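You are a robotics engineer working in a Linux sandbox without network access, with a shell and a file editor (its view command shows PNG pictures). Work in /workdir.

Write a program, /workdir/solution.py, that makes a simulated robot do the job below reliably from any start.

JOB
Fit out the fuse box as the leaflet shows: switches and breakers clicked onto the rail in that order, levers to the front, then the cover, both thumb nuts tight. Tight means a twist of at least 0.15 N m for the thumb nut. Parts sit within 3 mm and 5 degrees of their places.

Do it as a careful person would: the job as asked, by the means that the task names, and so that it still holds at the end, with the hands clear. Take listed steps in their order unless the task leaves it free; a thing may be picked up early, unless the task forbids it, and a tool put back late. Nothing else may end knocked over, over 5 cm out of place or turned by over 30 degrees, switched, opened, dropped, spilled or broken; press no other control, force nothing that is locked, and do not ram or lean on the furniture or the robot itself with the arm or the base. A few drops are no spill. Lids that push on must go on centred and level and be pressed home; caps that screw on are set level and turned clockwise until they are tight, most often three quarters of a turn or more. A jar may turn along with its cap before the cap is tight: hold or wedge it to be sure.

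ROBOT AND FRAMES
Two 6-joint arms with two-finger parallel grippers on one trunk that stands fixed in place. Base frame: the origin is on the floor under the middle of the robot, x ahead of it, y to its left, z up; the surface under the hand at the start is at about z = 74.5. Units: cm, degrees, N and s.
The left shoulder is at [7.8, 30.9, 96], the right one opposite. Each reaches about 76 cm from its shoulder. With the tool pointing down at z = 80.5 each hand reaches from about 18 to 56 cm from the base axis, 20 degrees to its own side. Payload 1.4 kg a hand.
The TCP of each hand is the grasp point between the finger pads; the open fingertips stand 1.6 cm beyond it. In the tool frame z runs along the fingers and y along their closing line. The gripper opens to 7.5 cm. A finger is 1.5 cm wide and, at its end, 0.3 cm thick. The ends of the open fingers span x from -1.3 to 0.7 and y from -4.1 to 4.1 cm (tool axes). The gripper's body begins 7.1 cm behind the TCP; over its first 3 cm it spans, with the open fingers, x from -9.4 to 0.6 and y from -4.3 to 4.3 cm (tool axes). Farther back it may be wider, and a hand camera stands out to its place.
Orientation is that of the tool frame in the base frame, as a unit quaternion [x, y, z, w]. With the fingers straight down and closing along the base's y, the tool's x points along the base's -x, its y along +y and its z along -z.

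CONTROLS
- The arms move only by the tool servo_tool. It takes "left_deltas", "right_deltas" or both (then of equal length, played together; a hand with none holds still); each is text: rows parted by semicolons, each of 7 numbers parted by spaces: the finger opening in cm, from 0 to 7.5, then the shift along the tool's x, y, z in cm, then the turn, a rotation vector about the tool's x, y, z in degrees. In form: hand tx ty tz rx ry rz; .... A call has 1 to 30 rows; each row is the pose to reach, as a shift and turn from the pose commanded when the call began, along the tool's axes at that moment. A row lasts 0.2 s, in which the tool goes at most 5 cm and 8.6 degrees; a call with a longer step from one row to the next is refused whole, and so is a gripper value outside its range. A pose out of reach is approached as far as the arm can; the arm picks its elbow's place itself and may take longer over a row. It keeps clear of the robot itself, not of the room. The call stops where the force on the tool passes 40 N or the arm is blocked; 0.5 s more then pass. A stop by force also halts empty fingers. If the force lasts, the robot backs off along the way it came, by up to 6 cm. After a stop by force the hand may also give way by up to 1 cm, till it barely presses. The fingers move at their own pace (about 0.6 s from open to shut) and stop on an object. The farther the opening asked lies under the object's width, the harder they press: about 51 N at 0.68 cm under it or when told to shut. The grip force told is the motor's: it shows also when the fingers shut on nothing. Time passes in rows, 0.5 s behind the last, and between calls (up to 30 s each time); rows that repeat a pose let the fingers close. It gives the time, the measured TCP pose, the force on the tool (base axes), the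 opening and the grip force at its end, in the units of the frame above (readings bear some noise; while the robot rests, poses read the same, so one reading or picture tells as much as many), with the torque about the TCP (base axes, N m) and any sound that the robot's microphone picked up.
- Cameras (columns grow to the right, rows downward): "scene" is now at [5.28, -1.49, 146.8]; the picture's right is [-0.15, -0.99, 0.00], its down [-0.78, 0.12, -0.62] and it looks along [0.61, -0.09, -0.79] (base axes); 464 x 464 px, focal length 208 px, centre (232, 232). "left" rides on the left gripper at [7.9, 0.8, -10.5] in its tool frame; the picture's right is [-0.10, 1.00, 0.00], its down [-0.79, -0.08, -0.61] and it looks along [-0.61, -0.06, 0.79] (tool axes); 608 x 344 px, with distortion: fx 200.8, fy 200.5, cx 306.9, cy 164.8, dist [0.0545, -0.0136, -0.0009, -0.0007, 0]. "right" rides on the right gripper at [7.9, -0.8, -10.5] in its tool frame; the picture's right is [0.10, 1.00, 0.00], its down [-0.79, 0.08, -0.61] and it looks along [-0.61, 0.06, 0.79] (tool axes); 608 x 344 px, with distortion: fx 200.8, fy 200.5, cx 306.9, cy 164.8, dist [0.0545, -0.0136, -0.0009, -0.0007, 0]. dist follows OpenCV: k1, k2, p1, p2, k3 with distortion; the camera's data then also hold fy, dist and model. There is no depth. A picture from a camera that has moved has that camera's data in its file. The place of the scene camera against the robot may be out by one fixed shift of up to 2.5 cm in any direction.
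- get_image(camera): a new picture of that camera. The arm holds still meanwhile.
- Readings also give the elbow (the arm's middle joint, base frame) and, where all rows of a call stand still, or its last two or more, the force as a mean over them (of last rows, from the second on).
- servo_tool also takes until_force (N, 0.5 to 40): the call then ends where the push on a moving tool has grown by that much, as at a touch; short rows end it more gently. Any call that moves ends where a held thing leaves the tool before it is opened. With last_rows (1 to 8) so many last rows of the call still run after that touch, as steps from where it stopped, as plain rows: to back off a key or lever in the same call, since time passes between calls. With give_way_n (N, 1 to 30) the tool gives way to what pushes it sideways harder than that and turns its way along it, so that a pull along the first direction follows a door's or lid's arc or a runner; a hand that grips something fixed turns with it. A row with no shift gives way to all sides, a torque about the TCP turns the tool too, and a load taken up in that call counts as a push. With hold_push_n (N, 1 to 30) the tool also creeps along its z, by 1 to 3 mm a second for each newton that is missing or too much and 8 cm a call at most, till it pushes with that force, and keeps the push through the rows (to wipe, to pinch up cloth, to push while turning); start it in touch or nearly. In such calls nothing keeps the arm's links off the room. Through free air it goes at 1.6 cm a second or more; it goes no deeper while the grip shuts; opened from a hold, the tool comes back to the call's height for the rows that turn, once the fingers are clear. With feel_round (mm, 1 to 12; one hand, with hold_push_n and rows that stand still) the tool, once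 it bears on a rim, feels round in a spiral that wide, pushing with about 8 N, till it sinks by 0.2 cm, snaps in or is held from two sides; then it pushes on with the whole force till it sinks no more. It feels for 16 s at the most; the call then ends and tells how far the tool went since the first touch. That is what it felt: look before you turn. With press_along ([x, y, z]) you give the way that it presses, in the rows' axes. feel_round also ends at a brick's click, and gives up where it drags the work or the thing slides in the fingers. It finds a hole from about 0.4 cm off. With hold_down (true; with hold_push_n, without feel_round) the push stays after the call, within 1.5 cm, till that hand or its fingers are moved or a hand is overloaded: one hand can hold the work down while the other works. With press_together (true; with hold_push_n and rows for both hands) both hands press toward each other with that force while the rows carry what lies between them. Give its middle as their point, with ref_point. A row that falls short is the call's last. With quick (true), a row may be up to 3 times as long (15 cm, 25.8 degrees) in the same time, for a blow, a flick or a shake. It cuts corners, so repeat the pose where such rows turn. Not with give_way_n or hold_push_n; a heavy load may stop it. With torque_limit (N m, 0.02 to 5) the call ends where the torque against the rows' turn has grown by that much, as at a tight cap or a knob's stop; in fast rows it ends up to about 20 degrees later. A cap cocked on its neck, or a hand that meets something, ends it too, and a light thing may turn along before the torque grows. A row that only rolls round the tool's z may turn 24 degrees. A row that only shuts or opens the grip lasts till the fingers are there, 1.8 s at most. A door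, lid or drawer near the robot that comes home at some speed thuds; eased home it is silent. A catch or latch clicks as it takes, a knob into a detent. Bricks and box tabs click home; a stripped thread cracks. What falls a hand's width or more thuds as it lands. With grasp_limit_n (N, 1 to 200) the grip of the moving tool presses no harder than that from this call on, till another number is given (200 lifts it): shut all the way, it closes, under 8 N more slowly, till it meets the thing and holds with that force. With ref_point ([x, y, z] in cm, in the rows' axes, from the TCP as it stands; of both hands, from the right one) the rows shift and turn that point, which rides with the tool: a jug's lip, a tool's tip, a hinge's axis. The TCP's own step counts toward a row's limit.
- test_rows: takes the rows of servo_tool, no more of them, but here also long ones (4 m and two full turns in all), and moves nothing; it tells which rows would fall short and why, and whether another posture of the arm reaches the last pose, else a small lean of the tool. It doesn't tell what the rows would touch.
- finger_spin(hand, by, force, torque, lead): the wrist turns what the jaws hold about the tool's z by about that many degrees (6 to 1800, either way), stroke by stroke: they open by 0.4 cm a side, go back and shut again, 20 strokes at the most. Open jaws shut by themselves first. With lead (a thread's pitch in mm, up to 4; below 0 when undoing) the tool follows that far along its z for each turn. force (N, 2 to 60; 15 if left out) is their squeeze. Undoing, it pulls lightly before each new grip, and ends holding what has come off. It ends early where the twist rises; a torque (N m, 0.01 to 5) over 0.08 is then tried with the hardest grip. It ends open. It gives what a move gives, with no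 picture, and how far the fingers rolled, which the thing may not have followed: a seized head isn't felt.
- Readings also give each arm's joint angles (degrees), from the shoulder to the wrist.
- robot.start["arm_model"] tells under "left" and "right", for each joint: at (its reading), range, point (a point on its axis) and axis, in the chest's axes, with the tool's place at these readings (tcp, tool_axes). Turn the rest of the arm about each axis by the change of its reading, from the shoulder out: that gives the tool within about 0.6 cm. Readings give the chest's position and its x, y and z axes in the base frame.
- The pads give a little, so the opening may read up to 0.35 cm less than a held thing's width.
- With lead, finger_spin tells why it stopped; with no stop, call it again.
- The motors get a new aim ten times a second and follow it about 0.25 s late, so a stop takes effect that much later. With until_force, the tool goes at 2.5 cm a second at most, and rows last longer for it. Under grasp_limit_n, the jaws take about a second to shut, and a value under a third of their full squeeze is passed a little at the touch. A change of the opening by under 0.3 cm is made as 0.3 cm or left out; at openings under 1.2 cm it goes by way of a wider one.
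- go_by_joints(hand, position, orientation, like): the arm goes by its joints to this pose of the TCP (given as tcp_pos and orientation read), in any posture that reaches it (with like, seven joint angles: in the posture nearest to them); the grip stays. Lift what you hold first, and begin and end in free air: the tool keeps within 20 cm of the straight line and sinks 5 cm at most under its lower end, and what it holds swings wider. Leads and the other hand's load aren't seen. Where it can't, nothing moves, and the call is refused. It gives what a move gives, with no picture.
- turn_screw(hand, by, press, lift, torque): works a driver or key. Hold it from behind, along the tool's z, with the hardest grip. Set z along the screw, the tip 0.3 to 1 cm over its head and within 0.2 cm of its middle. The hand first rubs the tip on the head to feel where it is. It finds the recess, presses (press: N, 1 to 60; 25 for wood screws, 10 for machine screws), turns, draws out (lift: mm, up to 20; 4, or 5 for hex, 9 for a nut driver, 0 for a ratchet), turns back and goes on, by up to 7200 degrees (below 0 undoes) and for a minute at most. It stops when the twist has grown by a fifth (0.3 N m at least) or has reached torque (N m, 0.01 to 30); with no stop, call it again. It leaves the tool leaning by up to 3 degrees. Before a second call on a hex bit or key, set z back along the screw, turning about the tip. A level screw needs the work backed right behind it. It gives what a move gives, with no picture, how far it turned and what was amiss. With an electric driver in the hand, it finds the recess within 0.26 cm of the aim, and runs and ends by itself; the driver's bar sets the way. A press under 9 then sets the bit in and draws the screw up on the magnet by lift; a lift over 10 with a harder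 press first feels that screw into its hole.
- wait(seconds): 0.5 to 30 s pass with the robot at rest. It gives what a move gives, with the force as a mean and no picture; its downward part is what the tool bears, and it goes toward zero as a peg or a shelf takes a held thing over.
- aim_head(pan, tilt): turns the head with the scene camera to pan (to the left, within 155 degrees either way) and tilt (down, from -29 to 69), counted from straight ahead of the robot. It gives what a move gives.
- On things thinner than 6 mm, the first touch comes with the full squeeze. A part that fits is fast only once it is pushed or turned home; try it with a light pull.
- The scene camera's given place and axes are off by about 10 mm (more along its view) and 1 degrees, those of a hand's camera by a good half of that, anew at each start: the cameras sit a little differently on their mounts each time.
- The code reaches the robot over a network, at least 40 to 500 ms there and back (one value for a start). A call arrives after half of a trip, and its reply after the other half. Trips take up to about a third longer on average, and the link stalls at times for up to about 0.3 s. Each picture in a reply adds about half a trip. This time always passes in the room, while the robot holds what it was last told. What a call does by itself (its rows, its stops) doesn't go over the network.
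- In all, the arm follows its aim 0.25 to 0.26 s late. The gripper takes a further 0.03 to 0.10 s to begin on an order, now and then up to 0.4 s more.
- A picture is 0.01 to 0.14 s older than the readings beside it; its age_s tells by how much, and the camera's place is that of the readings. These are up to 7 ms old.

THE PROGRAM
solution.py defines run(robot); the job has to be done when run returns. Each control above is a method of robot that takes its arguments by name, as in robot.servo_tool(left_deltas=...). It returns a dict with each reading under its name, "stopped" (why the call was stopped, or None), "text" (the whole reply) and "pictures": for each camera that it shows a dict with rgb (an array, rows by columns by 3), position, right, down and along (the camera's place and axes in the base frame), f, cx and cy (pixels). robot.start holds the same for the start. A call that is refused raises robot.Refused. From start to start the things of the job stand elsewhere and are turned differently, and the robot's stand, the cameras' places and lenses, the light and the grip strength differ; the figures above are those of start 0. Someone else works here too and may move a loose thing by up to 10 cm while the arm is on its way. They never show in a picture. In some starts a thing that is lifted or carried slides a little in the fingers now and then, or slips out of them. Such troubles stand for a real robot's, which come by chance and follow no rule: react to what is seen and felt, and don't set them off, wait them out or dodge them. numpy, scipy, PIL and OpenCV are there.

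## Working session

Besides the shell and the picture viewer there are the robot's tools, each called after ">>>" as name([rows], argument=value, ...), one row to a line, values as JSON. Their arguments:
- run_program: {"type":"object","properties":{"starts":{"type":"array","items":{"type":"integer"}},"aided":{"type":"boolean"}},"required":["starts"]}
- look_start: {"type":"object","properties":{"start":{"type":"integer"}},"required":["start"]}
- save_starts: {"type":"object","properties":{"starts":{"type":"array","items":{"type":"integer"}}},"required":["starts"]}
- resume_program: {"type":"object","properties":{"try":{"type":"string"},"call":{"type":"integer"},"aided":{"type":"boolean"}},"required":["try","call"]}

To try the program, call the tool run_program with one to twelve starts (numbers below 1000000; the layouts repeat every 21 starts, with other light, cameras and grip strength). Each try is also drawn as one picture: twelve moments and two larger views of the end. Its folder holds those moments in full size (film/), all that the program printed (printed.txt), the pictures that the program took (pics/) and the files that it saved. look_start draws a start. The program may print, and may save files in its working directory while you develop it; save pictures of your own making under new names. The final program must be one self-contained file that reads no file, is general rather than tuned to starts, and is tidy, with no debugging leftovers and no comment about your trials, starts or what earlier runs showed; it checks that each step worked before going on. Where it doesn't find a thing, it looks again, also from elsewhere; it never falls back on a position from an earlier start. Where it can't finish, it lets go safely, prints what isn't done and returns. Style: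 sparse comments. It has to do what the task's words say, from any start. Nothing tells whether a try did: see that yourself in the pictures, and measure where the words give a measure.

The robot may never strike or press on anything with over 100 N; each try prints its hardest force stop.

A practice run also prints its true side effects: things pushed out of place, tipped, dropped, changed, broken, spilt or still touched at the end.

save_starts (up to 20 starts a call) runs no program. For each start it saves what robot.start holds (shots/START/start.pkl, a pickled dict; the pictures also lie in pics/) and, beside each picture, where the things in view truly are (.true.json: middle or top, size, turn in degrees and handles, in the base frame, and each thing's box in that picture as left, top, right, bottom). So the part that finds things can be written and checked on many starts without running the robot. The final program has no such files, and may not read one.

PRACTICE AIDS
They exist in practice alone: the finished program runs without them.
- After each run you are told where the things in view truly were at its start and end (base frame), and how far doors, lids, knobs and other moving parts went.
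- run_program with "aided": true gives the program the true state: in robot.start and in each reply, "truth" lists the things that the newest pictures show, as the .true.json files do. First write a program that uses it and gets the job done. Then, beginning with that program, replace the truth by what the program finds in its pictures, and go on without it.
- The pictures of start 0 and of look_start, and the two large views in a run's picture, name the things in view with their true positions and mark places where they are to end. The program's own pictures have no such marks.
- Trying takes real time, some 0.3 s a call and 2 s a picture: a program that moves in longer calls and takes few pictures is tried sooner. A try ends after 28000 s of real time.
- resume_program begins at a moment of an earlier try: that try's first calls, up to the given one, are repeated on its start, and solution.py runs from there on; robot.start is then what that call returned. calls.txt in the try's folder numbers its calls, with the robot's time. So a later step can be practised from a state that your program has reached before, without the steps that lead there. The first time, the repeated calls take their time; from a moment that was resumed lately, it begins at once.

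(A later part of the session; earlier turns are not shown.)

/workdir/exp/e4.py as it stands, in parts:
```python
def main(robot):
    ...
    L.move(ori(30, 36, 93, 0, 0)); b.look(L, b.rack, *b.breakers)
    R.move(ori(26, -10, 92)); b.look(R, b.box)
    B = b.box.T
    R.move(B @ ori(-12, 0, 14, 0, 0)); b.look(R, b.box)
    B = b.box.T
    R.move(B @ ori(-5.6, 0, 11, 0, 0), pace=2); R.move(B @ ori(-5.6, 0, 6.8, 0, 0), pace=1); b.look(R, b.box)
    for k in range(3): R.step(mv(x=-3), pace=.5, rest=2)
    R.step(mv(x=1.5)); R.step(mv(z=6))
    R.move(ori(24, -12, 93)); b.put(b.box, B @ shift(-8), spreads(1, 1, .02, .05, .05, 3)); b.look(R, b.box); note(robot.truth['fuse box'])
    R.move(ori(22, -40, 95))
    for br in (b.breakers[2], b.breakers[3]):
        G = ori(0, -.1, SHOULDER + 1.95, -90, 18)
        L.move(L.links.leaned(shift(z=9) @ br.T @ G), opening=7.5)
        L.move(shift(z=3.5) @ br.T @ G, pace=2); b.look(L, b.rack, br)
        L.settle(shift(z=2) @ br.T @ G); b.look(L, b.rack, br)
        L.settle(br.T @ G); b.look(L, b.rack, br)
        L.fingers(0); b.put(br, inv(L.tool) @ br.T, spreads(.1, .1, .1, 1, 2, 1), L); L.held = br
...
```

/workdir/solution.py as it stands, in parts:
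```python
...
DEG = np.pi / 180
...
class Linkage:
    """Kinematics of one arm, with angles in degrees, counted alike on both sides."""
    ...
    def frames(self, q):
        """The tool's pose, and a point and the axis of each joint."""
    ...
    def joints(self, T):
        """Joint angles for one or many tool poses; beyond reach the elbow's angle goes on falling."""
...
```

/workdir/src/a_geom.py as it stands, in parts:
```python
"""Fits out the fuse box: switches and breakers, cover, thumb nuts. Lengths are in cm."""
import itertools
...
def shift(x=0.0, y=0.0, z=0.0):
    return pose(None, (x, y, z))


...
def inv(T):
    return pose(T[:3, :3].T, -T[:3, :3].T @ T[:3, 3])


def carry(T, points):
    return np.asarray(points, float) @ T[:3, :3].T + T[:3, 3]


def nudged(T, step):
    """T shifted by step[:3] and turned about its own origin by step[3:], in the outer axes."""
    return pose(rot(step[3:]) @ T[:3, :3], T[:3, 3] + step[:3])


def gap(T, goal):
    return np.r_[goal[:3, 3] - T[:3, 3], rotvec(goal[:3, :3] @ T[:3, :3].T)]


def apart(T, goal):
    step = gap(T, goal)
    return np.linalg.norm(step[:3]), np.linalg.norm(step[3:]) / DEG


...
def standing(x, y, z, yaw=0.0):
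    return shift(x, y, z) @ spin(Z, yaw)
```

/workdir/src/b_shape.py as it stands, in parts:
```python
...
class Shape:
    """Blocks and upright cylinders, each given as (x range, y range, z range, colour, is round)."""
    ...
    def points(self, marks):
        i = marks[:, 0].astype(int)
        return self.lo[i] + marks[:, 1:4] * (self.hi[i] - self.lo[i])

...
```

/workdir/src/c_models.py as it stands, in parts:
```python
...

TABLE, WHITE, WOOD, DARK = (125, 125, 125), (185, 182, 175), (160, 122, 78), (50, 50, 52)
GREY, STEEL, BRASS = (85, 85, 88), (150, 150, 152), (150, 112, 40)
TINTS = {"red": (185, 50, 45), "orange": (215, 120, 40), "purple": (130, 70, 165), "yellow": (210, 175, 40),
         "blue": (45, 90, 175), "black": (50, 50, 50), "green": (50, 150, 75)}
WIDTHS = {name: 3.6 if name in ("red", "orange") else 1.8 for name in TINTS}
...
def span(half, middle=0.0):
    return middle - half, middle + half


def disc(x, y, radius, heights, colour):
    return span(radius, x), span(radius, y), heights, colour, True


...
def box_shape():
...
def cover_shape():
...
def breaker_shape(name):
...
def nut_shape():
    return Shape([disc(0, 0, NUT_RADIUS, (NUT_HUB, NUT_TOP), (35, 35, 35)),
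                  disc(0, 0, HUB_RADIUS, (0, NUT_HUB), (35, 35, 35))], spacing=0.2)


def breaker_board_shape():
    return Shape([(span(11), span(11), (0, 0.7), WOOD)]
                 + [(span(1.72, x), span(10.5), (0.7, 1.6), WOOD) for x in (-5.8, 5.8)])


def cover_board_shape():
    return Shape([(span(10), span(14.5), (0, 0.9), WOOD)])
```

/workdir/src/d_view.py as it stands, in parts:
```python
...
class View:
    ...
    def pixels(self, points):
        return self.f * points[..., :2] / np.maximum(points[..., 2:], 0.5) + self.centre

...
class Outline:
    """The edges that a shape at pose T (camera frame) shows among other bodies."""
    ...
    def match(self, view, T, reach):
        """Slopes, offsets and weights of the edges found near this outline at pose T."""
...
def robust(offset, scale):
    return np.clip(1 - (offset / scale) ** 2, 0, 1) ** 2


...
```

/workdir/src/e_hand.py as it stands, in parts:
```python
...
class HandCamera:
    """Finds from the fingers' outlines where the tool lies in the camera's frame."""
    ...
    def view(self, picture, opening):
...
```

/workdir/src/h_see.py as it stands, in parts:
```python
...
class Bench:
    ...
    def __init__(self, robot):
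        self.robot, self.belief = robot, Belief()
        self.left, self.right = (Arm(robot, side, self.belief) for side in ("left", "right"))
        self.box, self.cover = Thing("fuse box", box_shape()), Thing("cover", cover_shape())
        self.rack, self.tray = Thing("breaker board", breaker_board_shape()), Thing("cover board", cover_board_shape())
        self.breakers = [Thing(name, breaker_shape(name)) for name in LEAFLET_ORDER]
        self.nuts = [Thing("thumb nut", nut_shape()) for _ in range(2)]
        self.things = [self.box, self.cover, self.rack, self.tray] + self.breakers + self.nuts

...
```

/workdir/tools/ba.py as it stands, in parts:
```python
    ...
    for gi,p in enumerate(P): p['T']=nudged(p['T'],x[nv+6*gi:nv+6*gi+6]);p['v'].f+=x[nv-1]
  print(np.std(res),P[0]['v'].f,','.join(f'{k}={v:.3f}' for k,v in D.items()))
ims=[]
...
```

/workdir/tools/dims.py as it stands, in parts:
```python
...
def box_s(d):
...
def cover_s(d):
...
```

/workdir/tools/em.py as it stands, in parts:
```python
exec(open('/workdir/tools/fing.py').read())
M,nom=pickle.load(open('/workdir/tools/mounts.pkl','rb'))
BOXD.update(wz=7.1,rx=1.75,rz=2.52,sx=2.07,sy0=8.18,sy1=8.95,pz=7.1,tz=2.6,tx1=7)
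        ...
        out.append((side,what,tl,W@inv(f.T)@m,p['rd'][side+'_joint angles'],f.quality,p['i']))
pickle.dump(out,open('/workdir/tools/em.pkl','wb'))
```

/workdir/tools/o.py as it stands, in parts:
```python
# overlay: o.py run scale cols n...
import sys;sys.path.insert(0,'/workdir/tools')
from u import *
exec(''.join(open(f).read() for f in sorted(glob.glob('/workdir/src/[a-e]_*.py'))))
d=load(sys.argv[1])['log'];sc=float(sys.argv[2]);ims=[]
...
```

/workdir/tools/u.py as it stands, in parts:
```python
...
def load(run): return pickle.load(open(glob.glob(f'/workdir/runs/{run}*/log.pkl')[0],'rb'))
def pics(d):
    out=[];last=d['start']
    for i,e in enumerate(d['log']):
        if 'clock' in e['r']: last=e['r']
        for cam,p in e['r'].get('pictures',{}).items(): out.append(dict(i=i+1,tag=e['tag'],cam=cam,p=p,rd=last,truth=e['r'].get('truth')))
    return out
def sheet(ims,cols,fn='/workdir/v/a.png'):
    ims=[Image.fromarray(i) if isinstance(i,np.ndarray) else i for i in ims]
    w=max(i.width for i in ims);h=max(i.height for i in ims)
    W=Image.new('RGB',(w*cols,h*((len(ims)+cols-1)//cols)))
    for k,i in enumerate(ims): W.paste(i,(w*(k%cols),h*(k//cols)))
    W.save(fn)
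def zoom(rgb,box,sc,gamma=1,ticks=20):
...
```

View /workdir/v/a.png

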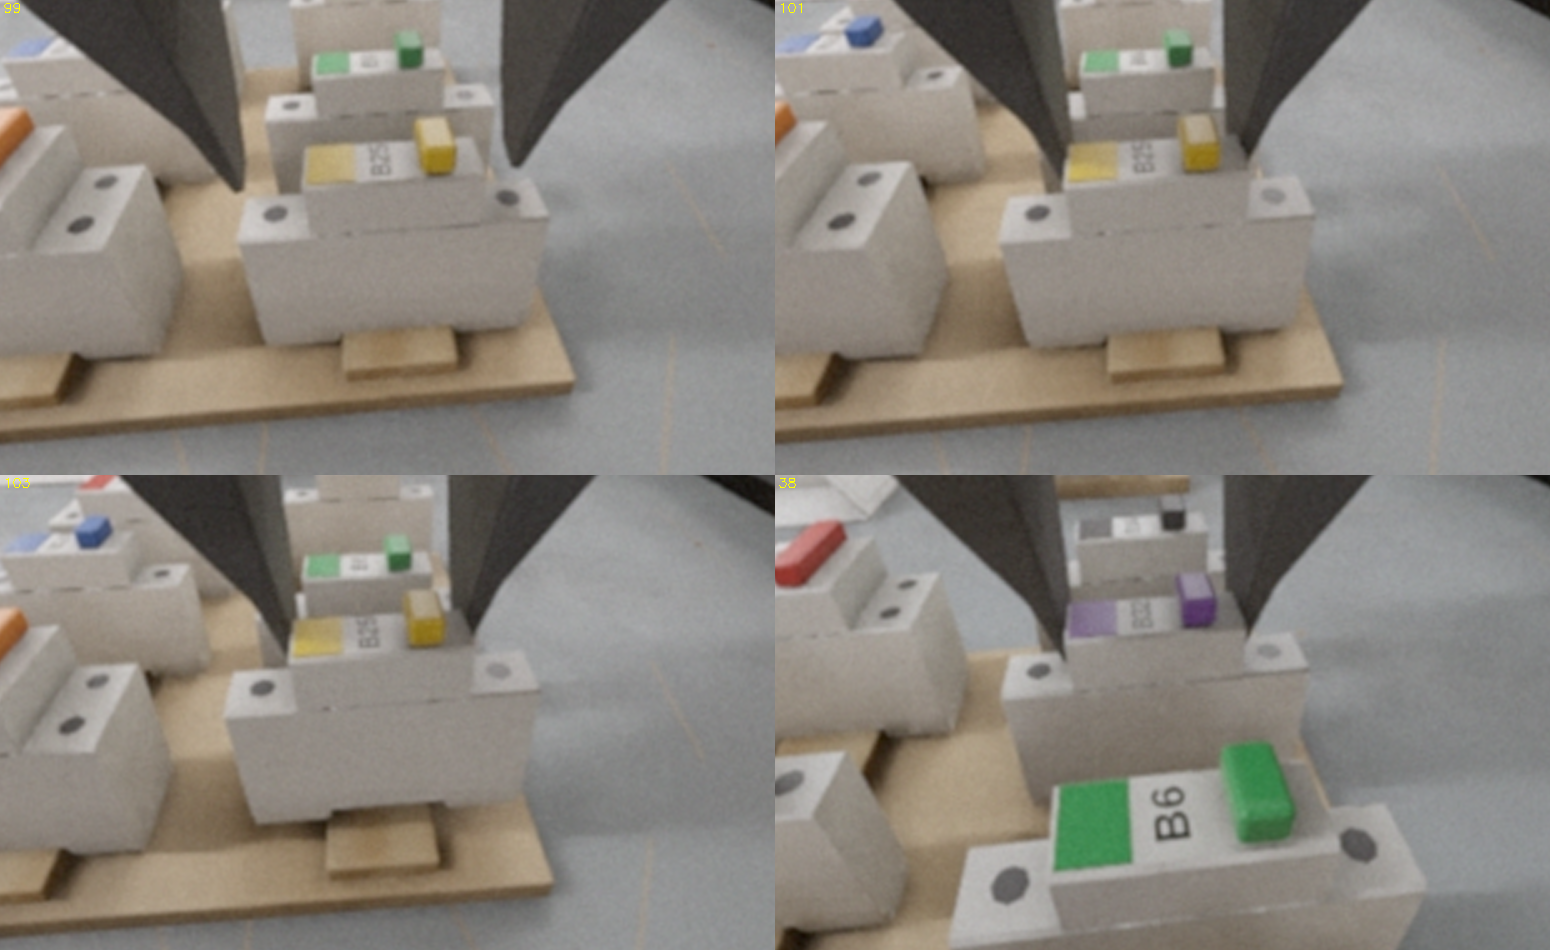

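```bash
cd /workdir; python3 - <<'E'
exec(open('/workdir/solution.py').read())
import sys;sys.path.insert(0,'tools')
from u import *
D=load('007');d=D['log']
print({k:v for k,v in d[1]['r']['pictures']['left'].items() if k!='rgb'})
K={'left':Linkage((6,30,96)),'right':Linkage((6,-30,96))};prev={}
for i,e in enumerate(d):
    if 'cmd' not in e: continue
    k=K[e['side']];qc,qr=k.joints(e['cmd']),k.joints(e['read']);r=e['r'];s=e['side']
    T,P,A=k.frames(qr);F=np.array(r.get(s+'_mean force',r[s+'_force']));tau=-(np.cross(A,T[:3,3]-P)/100@F+A@r[s+'_wrist_torque'])
    if i<34 or 66<i<79 or 84<i<99: print(i+1,s[0],'dq',(qr-prev.get(s,qr)).round(1),'lag',qc-qr,'tau/k',tau/np.array([80,80,80,10,10,10])/DEG)
    prev[s]=qr
P={p['i']:p for p in pics(load('005'))}
sheet([zoom(P[i]['p']['rgb'][::-1,::-1],b,3.2,.8,0) for i,b in((28,(170,150,420,300)),(42,(130,190,380,344)),(34,(250,190,500,344)),(22,(250,160,560,290)))],2)
E
```

```text
{'position': array([ 18.12,  38.76, 102.27]), 'right': array([0.1, 1. , 0. ]), 'down': array([ 0.79, -0.08,  0.61]), 'along': array([ 0.61, -0.06, -0.79]), 'f': 200.8, 'cx': 306.9, 'cy': 164.8, 'fy': 200.5, 'dist': array([ 0.05, -0.01, -0.  , -0.  ,  0.  ]), 'model': 'radial', 'age_s': 0.039}
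1 l dq [0. 0. 0. 0. 0. 0.] lag [-0.08 -0.21  0.04  0.24 -0.22 -0.15] tau/k [0.05 0.14 0.59 3.17 0.23 0.21]
3 l dq [-55.3  27.1 -34.3  -0.2   1.6  21.8] lag [ 0.09  0.72 -0.91  0.39 -0.19  0.02] tau/k [-0.22  0.02 -0.37 -2.99 -0.94  0.39]
5 l dq [ 48.9 -23.   28.1   0.1  -1.2 -18.8] lag [ 0.11  0.15 -0.11 -0.28 -0.04 -0.11] tau/k [-0.13 -0.12 -0.26 -0.86 -0.75  0.06]
7 r dq [0. 0. 0. 0. 0. 0.] lag [ 0.11 -0.01  0.23 -0.25 -0.32  0.12] tau/k [ 0.09 -0.15 -0.54 -2.88  0.87 -0.68]
9 r dq [ -5.9  21.3 -21.9  -3.3   0.4   6.3] lag [ 0.04  0.38 -0.24  0.26 -0.    0.1 ] tau/k [-0.1  -0.27 -0.38 -1.52 -0.1  -0.17]
11 r dq [ -4.3  14.6 -17.2   2.4   0.    4.2] lag [-0.21  0.51 -0.81  0.74  0.14  0.3 ] tau/k [-0.25 -0.24 -0.58 -3.81 -0.77 -0.05]
12 r dq [-0.2  3.   3.9 -7.  -0.   0.2] lag [-0.02  0.26  0.18  0.13  0.15  0.15] tau/k [-0.16  0.26  0.05 -0.93 -0.88  0.28]
14 r dq [ 1.  -5.7 10.8 -7.9 -1.  -0.6] lag [ 0.83 -0.03  0.26  3.1   1.01 -1.08] tau/k [ 0.71  0.4   0.91  5.2   2.11 -0.73]
15 r dq [ 1.7 -5.4  8.5 -7.8 -2.4 -2.3] lag [ 1.23  0.11  1.1   6.84  3.24 -0.93] tau/k [ 1.15  0.6   1.4   7.7   3.63 -0.36]
16 r dq [ 2.2 -5.3  7.7 -4.5 -0.8 -2.8] lag [ 1.45  0.62  1.65  7.94  3.91 -0.48] tau/k [1.28 1.16 1.98 9.26 3.96 0.2 ]
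17 r dq [-0.6  2.  -3.1  3.5  1.   0.3] lag [0.78 1.04 0.77 6.1  3.02 0.47] tau/k [0.81 0.72 0.76 2.42 2.64 0.31]
18 r dq [ 0.6 -3.7 -5.3 17.3  2.6  0.3] lag [ 0.17 -0.26 -0.43  0.38  0.44  0.18] tau/k [ 0.11 -0.09 -0.14 -0.51  0.72 -0.06]
19 r dq [  6.3 -28.8  24.4   4.3   0.5  -6.2] lag [ 0.39 -0.62  0.08  0.32  0.25 -0.07] tau/k [-0.07  0.12  0.54  3.05 -0.55 -0.02]
21 r dq [-68.1 -14.9   8.3   6.2   0.3  68.5] lag [ 0.32  0.26 -0.24  0.03  0.01 -0.37] tau/k [-0.1  -0.11 -0.31 -1.17 -0.91  0.36]
22 l dq [ -2.3  19.3 -21.1   4.9 -17.2 -88.6] lag [-0.1   0.1  -0.18  0.12 -0.25 -0.05] tau/k [ 0.28 -0.11 -0.31 -1.56  0.78 -0.14]
23 l dq [  0.1   3.6   7.2 -11.   -0.    0.1] lag [-0.14 -0.1   0.83 -0.62 -0.19 -0.12] tau/k [-0.03 -0.01  0.02  0.06 -0.14  0.1 ]
25 l dq [-0.5  1.   2.7 -3.5 -0.2  0.4] lag [-0.04  0.15  0.43 -0.36 -0.3  -0.06] tau/k [-0.11  0.13  0.1   0.12 -0.41  0.16]
26 l dq [ 0.   0.2 -0.1  0.1  0.  -0.1] lag [ 0.02  0.19  0.2  -0.24 -0.44  0.04] tau/k [-0.06 -0.11 -0.27 -1.44 -0.22 -0.43]
27 l dq [ 0.1  0.1 -0.1  0.1 -0.3 -0. ] lag [ 0.01  0.14  0.05 -0.2  -0.24  0.16] tau/k [ 0.09 -0.13 -0.14 -0.41  0.16 -0.12]
28 l dq [-0.1 -0.1 -0.2  0.1 -0.   0.1] lag [ 0.1   0.18  0.13 -0.28 -0.02  0.21] tau/k [-0.06  0.16  0.52  3.   -0.15  0.74]
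29 l dq [ 0.3  0.1  0.  -0.1  0.  -0.1] lag [-0.08  0.09  0.19 -0.28  0.19  0.38] tau/k [-0.18  0.11  0.21  0.97 -0.75  0.02]
31 l dq [-0.3  1.7  2.  -4.2  0.4  0.7] lag [ 0.11  0.32  0.13 -0.04 -0.04 -0.05] tau/k [-0.11 -0.03 -0.18 -1.14 -0.3  -0.16]
32 l dq [ 0.2 -0.1  0.1 -0.  -0.3 -0.1] lag [ 0.09  0.61  0.01  0.19  0.   -0.37] tau/k [ 0.13 -0.25 -0.21 -0.39  0.13  0.01]
33 l dq [-0.   0.4 -0.5  0.6 -0.  -0.2] lag [ 0.1   0.49  0.43 -0.18  0.04 -0.48] tau/k [-0.09  0.31  0.27  0.53 -0.25 -0.08]
34 l dq [ 0.1 -0.2  0.5 -0.5 -0.1 -0.4] lag [ 0.03  0.62  0.4  -0.09  0.14 -0.23] tau/k [0.22 0.89 0.77 1.39 0.79 0.23]
68 l dq [-0.  -3.   6.3 -3.1 -0.  -0.1] lag [ 0.04  0.65 -0.69 -0.06  0.    0.06] tau/k [ 0.01  1.24  0.56 -0.81 -0.28 -0.45]
69 l dq [-0.  -2.1  4.5 -2.2  0.   0.1] lag [ 0.07  1.76 -2.4   0.43 -0.03 -0.04] tau/k [-0.13  1.92  1.06  1.46 -0.92  0.18]
70 l dq [-0.  -0.2  0.5 -0.3  0.   0.2] lag [ 0.11  1.33 -0.92 -0.59 -0.06 -0.25] tau/k [ 0.08  2.12  0.96 -1.2  -0.34 -0.36]
72 l dq [ 0.   0.1 -0.1 -0.   0.   0.2] lag [ 0.11  0.75  0.82 -1.74 -0.08 -0.41] tau/k [ 0.07  1.62  0.59 -2.79 -0.33 -0.41]
73 l dq [-0.  -0.9  1.9 -1.1 -0.   0. ] lag [ 0.12  1.29  0.37 -1.72 -0.08 -0.43] tau/k [ 0.17  1.79  0.6  -3.81  0.04 -0.71]
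74 l dq [ 0.  -0.5  1.1 -0.6 -0.  -0. ] lag [ 0.11  1.52  0.53 -2.1  -0.08 -0.42] tau/k [ 0.14  2.65  1.15 -2.13 -0.34 -0.72]
76 l dq [-0.  -0.   0.1 -0.1  0.   0.2] lag [ 0.15  1.32  1.58 -2.92 -0.11 -0.63] tau/k [ 0.06  3.34  1.62 -0.55 -0.61 -0.2 ]
77 l dq [-0.  -0.9  1.8 -1.  -0.  -0.1] lag [ 0.19  2.02  0.79 -2.73 -0.09 -0.51] tau/k [ 0.06  2.84  1.21 -2.67 -0.17 -0.77]
78 l dq [ 0.   0.1 -0.1  0.   0.   0.2] lag [ 0.19  1.8   1.84 -3.54 -0.11 -0.68] tau/k [-0.04  3.24  1.26 -4.41 -0.86 -0.97]
86 l dq [ 0.2  0.4  2.6 -3.4  0.4  0.2] lag [0. 0. 0. 0. 0. 0.] tau/k [-0.18  0.08  0.01 -0.29 -0.8  -0.07]
88 l dq [ 0.5 -0.1  2.1 -2.2 -0.  -0.4] lag [0. 0. 0. 0. 0. 0.] tau/k [-0.05  0.1   0.25  1.52 -0.28  0.4 ]
89 l dq [ 0.3  0.9  2.4 -3.2  0.6  0.1] lag [0. 0. 0. 0. 0. 0.] tau/k [ 0.06  0.12  0.07  0.03  0.45 -0.21]
90 l dq [ 0.1  0.4  1.  -1.3  0.  -0.1] lag [0. 0. 0. 0. 0. 0.] tau/k [-0.07  0.25  0.3   1.1  -0.22 -0.02]
91 l dq [ 0.2  0.4  0.8 -1.4 -0.   0.1] lag [0. 0. 0. 0. 0. 0.] tau/k [ 0.04  0.15 -0.02 -0.85  0.25 -0.16]
92 l dq [-0.2  0.4 -0.  -0.1  0.1 -0. ] lag [0. 0. 0. 0. 0. 0.] tau/k [ 0.04 -0.03 -0.11 -0.62  0.06  0.25]
94 l dq [ 0.2  0.4  0.9 -1.5 -0.1  0.1] lag [0. 0. 0. 0. 0. 0.] tau/k [ 0.08 -0.36 -0.34 -0.93  0.07 -0.09]
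95 l dq [-0.   0.7  1.1 -1.8  0.1  0. ] lag [0. 0. 0. 0. 0. 0.] tau/k [ 0.01  0.11  0.06 -0.04  0.06 -0.1 ]
96 l dq [-0.1  0.1  0.1 -0.3  0.  -0. ] lag [0. 0. 0. 0. 0. 0.] tau/k [0.18 0.02 0.2  1.47 0.64 0.32]
97 l dq [ 0.2  0.2  0.  -0.2 -0.1 -0.1] lag [0. 0. 0. 0. 0. 0.] tau/k [ 0.22  0.15  0.05 -0.3   0.79  0.05]
98 l dq [-0.1  0.   0.2 -0.3  0.  -0. ] lag [0. 0. 0. 0. 0. 0.] tau/k [ 0.04 -0.06  0.09  0.83  0.21 -0.03]
```

View /workdir/v/a.png

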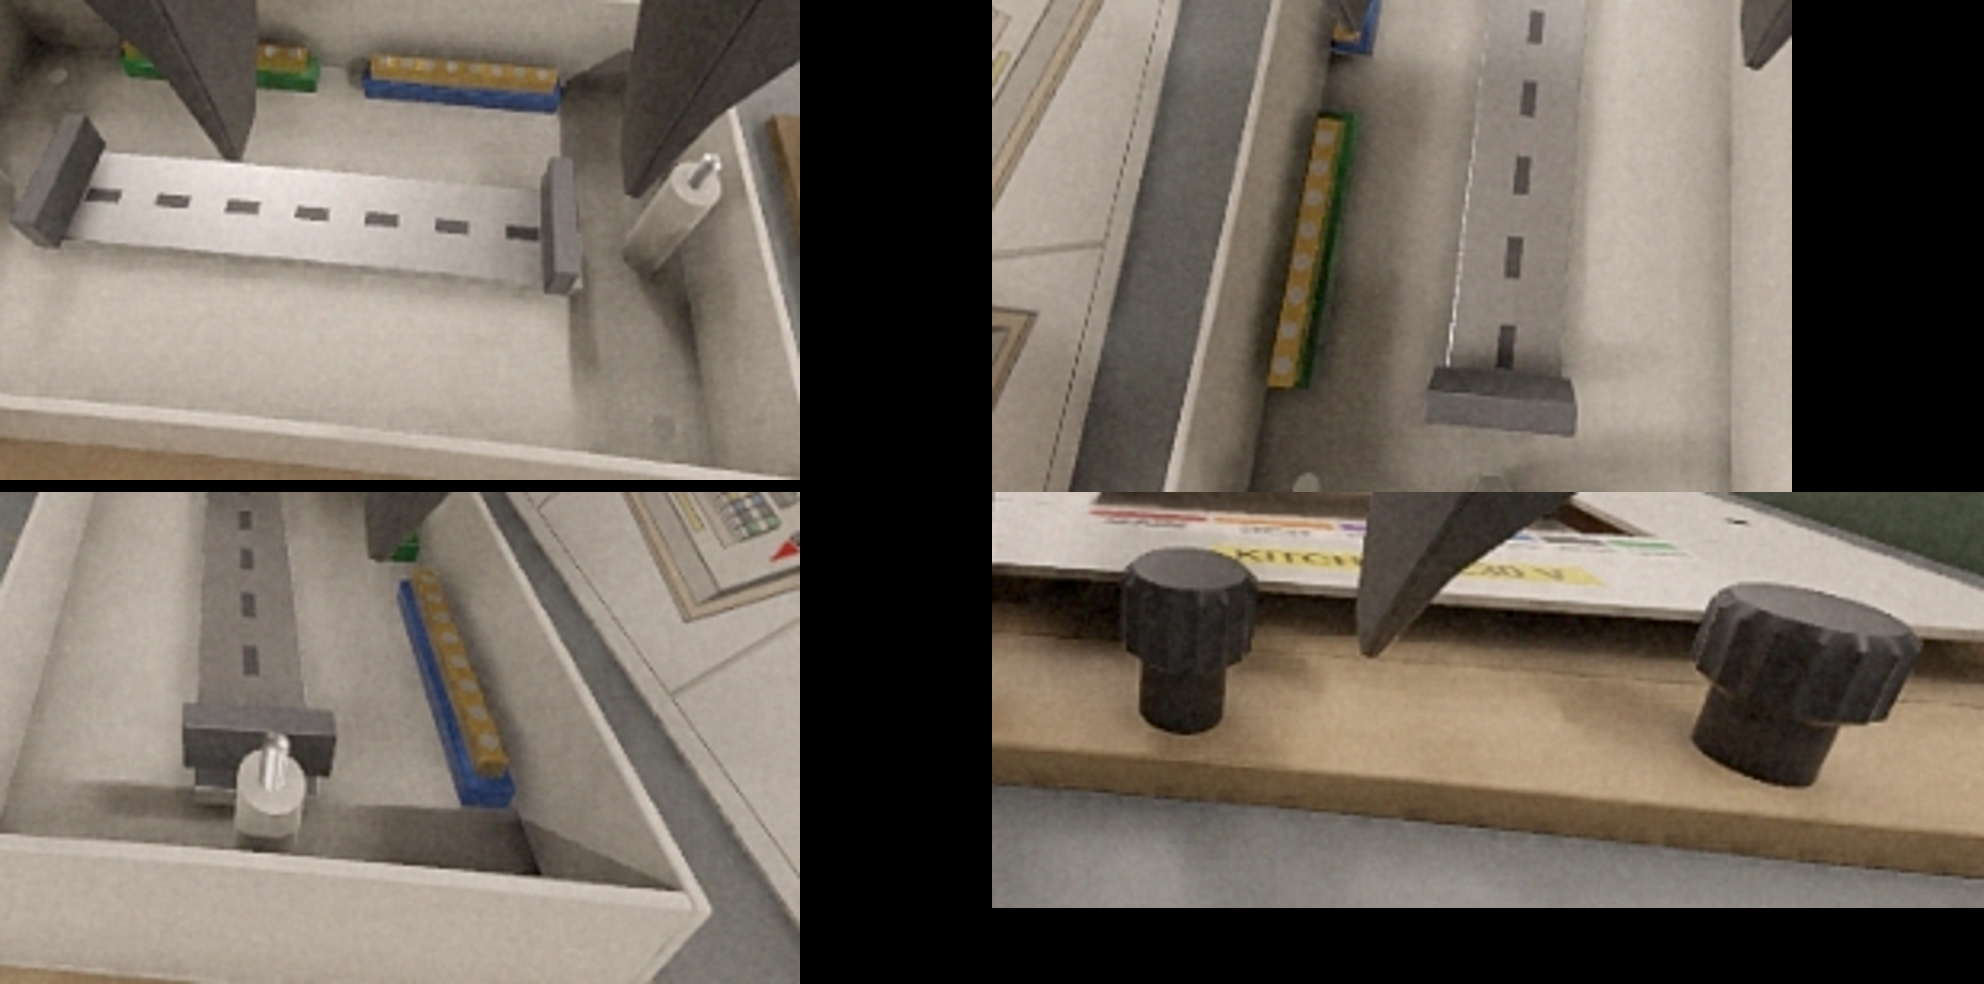

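```bash
cd /workdir; cat > tools/ba2.py <<'E'
# ba2.py what runs...
import sys;sys.path.insert(0,'/workdir/tools')
from u import *
exec(''.join(open(f).read() for f in sorted(glob.glob('/workdir/src/[a-e]_*.py'))))
import dims
from dims import box_s,cover_s,brk_s
dims.WHITE=WHITE;dims.WOOD=WOOD
BOXD=dict(dims.BOXD,wz=7.1,rz=2.52,sx=2.07,sy0=8.18,sy1=8.95,pz=7.1,tz=2.5,tx0=5.7,tx1=7.1,ux0=6,ux1=6.8,uz=3.1)
COVD=dict(dims.COVD,w0=-2.34,w1=2.34,wy=8.23,hr=.3,b0=3.87,b1=5.07,by=5.95,lx0=-3.48,lx1=-2.9,kx0=-6.6,kx1=-5.4,ky=4.5)
BRKD=dict(sh=4.85,nx=2.25,nz=6.45,gx=1.8,gz=.5,l0=-1.46,l1=-.72,lm=.22,p0=.96,p1=2.12,pm=.14,scx=3.2,scr=.3,dw=0,L=4.1,top=7.15,z0=0,ndw=0,scy=.9)
def brk_s(d,name):
    g=type('g',(),d);h=WIDTHS[name]/2;y=span(h+g.dw)
    s=[(span(g.L),y,(g.gz,g.sh),WHITE),(span(g.nx),span(h+g.ndw),(g.sh,g.nz),WHITE),((g.l0,g.l1),span(h-g.lm),(g.nz,g.top),TINTS[name]),((g.p0,g.p1),span(h-g.pm),span(.01,g.nz),TINTS[name])]
    for k in(1,-1):
        s.append(((k*g.gx,k*g.L),y,(g.z0,g.gz),WHITE))
        for c in((-g.scy,g.scy) if h>1 else (0,)): s.append(disc(k*g.scx,c,g.scr,span(.01,g.sh),DARK))
    return s
NUTD=dict(r=1.17,h=.75,z1=1.5,z2=2.8,z0=0)
def nut_s(d,n): return [disc(0,0,d['r'],(d['z1'],d['z2']),(35,35,35)),disc(0,0,d['h'],(d['z0'],d['z1']),(35,35,35))]
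SH={'fuse box':box_shape(),'cover':cover_shape(),'breaker board':breaker_board_shape(),'cover board':cover_board_shape(),'thumb nut':nut_shape(),**{n:breaker_shape(n) for n in TINTS}}
what=sys.argv[1]
fn,D,names,fix={'box':(lambda d,n:box_s(d),BOXD,['fuse box'],['slp','cx']),'cover':(lambda d,n:cover_s(d),COVD,['cover'],[]),'brk':(brk_s,BRKD,list(TINTS),['scx','sh']),'nut':(nut_s,NUTD,['thumb nut'],[])}[what]
P=[]
def cam(m): c=HandCamera.__new__(HandCamera);c.tool=m;return c
for run in sys.argv[2:]:
    if run=='005':
        M,nom=pickle.load(open('/workdir/tools/mounts.pkl','rb'));PP={p['i']:p for p in pics(load('005'))}
        for side,w,tl,tr,q,ql,i in pickle.load(open('/workdir/tools/em.pkl','rb')):
            if w==what: m=M[15,side];P.append(dict(v=cam(m).view(PP[i]['p'],7.5),n=names[0],T=m@inv(tr)@{'box':standing(49,-7.5,74.5),'cover':standing(48.5,-40.5,76.6)}[w],o=[(SH['cover board'],shift(-2,0,-2.1))] if w=='cover' else [],i=i))
        continue
    for i,e in enumerate(load(run)['log']):
        for name,T,pts,hits,sure in e.get('fits',[]):
            if name in names and sure.sum()>30 and hits.mean()>.5 and T[2,3]<(24 if what in('brk','nut') else 35) and 'scene' not in e['r']['pictures']:
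                C=e['mount']@inv(e['tool']);W=[(n,C@t) for n,t in e['world']];me=min((k for k in range(len(W)) if W[k][0]==name),key=lambda k:apart(W[k][1],T)[0])
                P.append(dict(v=cam(e['mount']).view(next(iter(e['r']['pictures'].values())),e['width']),n=name,T=T,T0=T,o=[(SH[n],inv(T)@t) for k,(n,t) in enumerate(W) if k!=me],i=i+1))
P=P[::max(1,len(P)//60)];print(len(P))
keys=list(D)
for reach in [4,3,3,2,2,2,1.5,1.5,1.2]:
    nv=len(keys);n=nv+6*len(P);H=np.zeros((n,n));b=np.zeros(n);res=[]
    S0={nm:(Shape(fn(D,nm),SH[nm].spacing),[Shape(fn(dict(D,**{k:D[k]+1e-3}),nm),spacing=100) for k in keys]) for nm in names}
    for gi,p in enumerate(P):
        sh,shs=S0[p['n']];T=p['T'];o=Outline(p['v'],sh,T,[(s,T@t) for s,t in p['o']]);S,off,w=o.match(p['v'],T,reach);w=w*robust(off,reach*1.2)
        J=np.c_[np.array([((s.points(o.marks)-o.points)@T[:3,:3].T*S[:,:3]).sum(1)*1e3 for s in shs]).T,S];idx=np.r_[np.arange(nv),nv+6*gi+np.arange(6)]
        H[np.ix_(idx,idx)]+=(J.T*w)@J;b[idx]+=(J.T*w)@off;res+=list(off[w>.3]);p['dr']=(carry(T,o.points),(w>.1)&(abs(off)<.7))
        pr=np.diag([1e3]*3+[1e6]*3) if what=='nut' else np.diag([1]*3+[100]*3);H[np.ix_(idx[nv:],idx[nv:])]+=pr
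        if what=='nut': b[idx[nv:]]+=pr@gap(T,p['T0'])
    H[np.arange(nv),np.arange(nv)]+=[1e9 if k in fix else 20 for k in keys]
    x=np.linalg.solve(H,b)
    for k,dx in zip(keys,x): D[k]+=dx
    for gi,p in enumerate(P): p['T']=nudged(p['T'],x[nv+6*gi:nv+6*gi+6])
print(np.std(res),','.join(f'{k}={v:.3f}' for k,v in D.items()))
ims=[]
for p in sorted(P,key=lambda p:p['T'][2,3])[::max(1,len(P)//8)][:6]:
    v=p['v'];px=v.pixels(p['dr'][0]);lo=np.clip(px.min(0)-8,0,None).astype(int);hi=(px.max(0)+8).astype(int);sc=min(560/(hi-lo)[0],420/(hi-lo)[1])
    im=cv2.resize((255*np.clip(v.image[lo[1]:hi[1],lo[0]:hi[0]]/255,0,1)**.8).astype(np.uint8),None,fx=sc,fy=sc,interpolation=cv2.INTER_CUBIC)
    for (x,y),h in zip((px-lo+.5)*sc-.5,p['dr'][1]): cv2.circle(im,(int(x*16),int(y*16)),14,(0,255,0) if h else (255,0,0),-1,cv2.LINE_AA,4)
    ims.append(im[::-1,::-1].copy())
sheet(ims,3)
E
sed -i 's/TABLE, WHITE, WOOD, DARK = (125, 125, 125), (185, 182, 175), (160, 122, 78)/TABLE, WHITE, WOOD, DARK = (125, 125, 125), (160, 158, 153), (165, 135, 95)/' src/c_models.py
python3 tools/ba2.py box 005 007; python3 tools/ba2.py brk 007
```

```text
28
0.2746992679197295 bz=1.451,wx=7.500,wy=13.525,wt=0.283,wz=7.060,fz=1.790,rx=1.725,ry=9.101,rz=2.505,sx=2.065,sy0=8.185,sy1=8.949,sz=4.462,slp=2.500,slw=0.240,sll=0.593,py=11.823,pr=0.713,pz=7.075,str=0.194,tx0=5.733,tx1=6.966,ty0=1.032,ty1=8.981,tz=2.710,ux0=6.092,ux1=7.030,uy0=1.346,uy1=8.679,uz=3.087,cx=0.000
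14
0.2470450807976903 sh=4.850,nx=2.257,nz=6.458,gx=1.772,gz=0.495,l0=-1.506,l1=-0.697,lm=0.238,p0=0.956,p1=2.125,pm=0.097,scx=3.200,scr=0.306,dw=-0.094,L=4.117,top=7.242,z0=0.122,ndw=-0.104,scy=0.900
```

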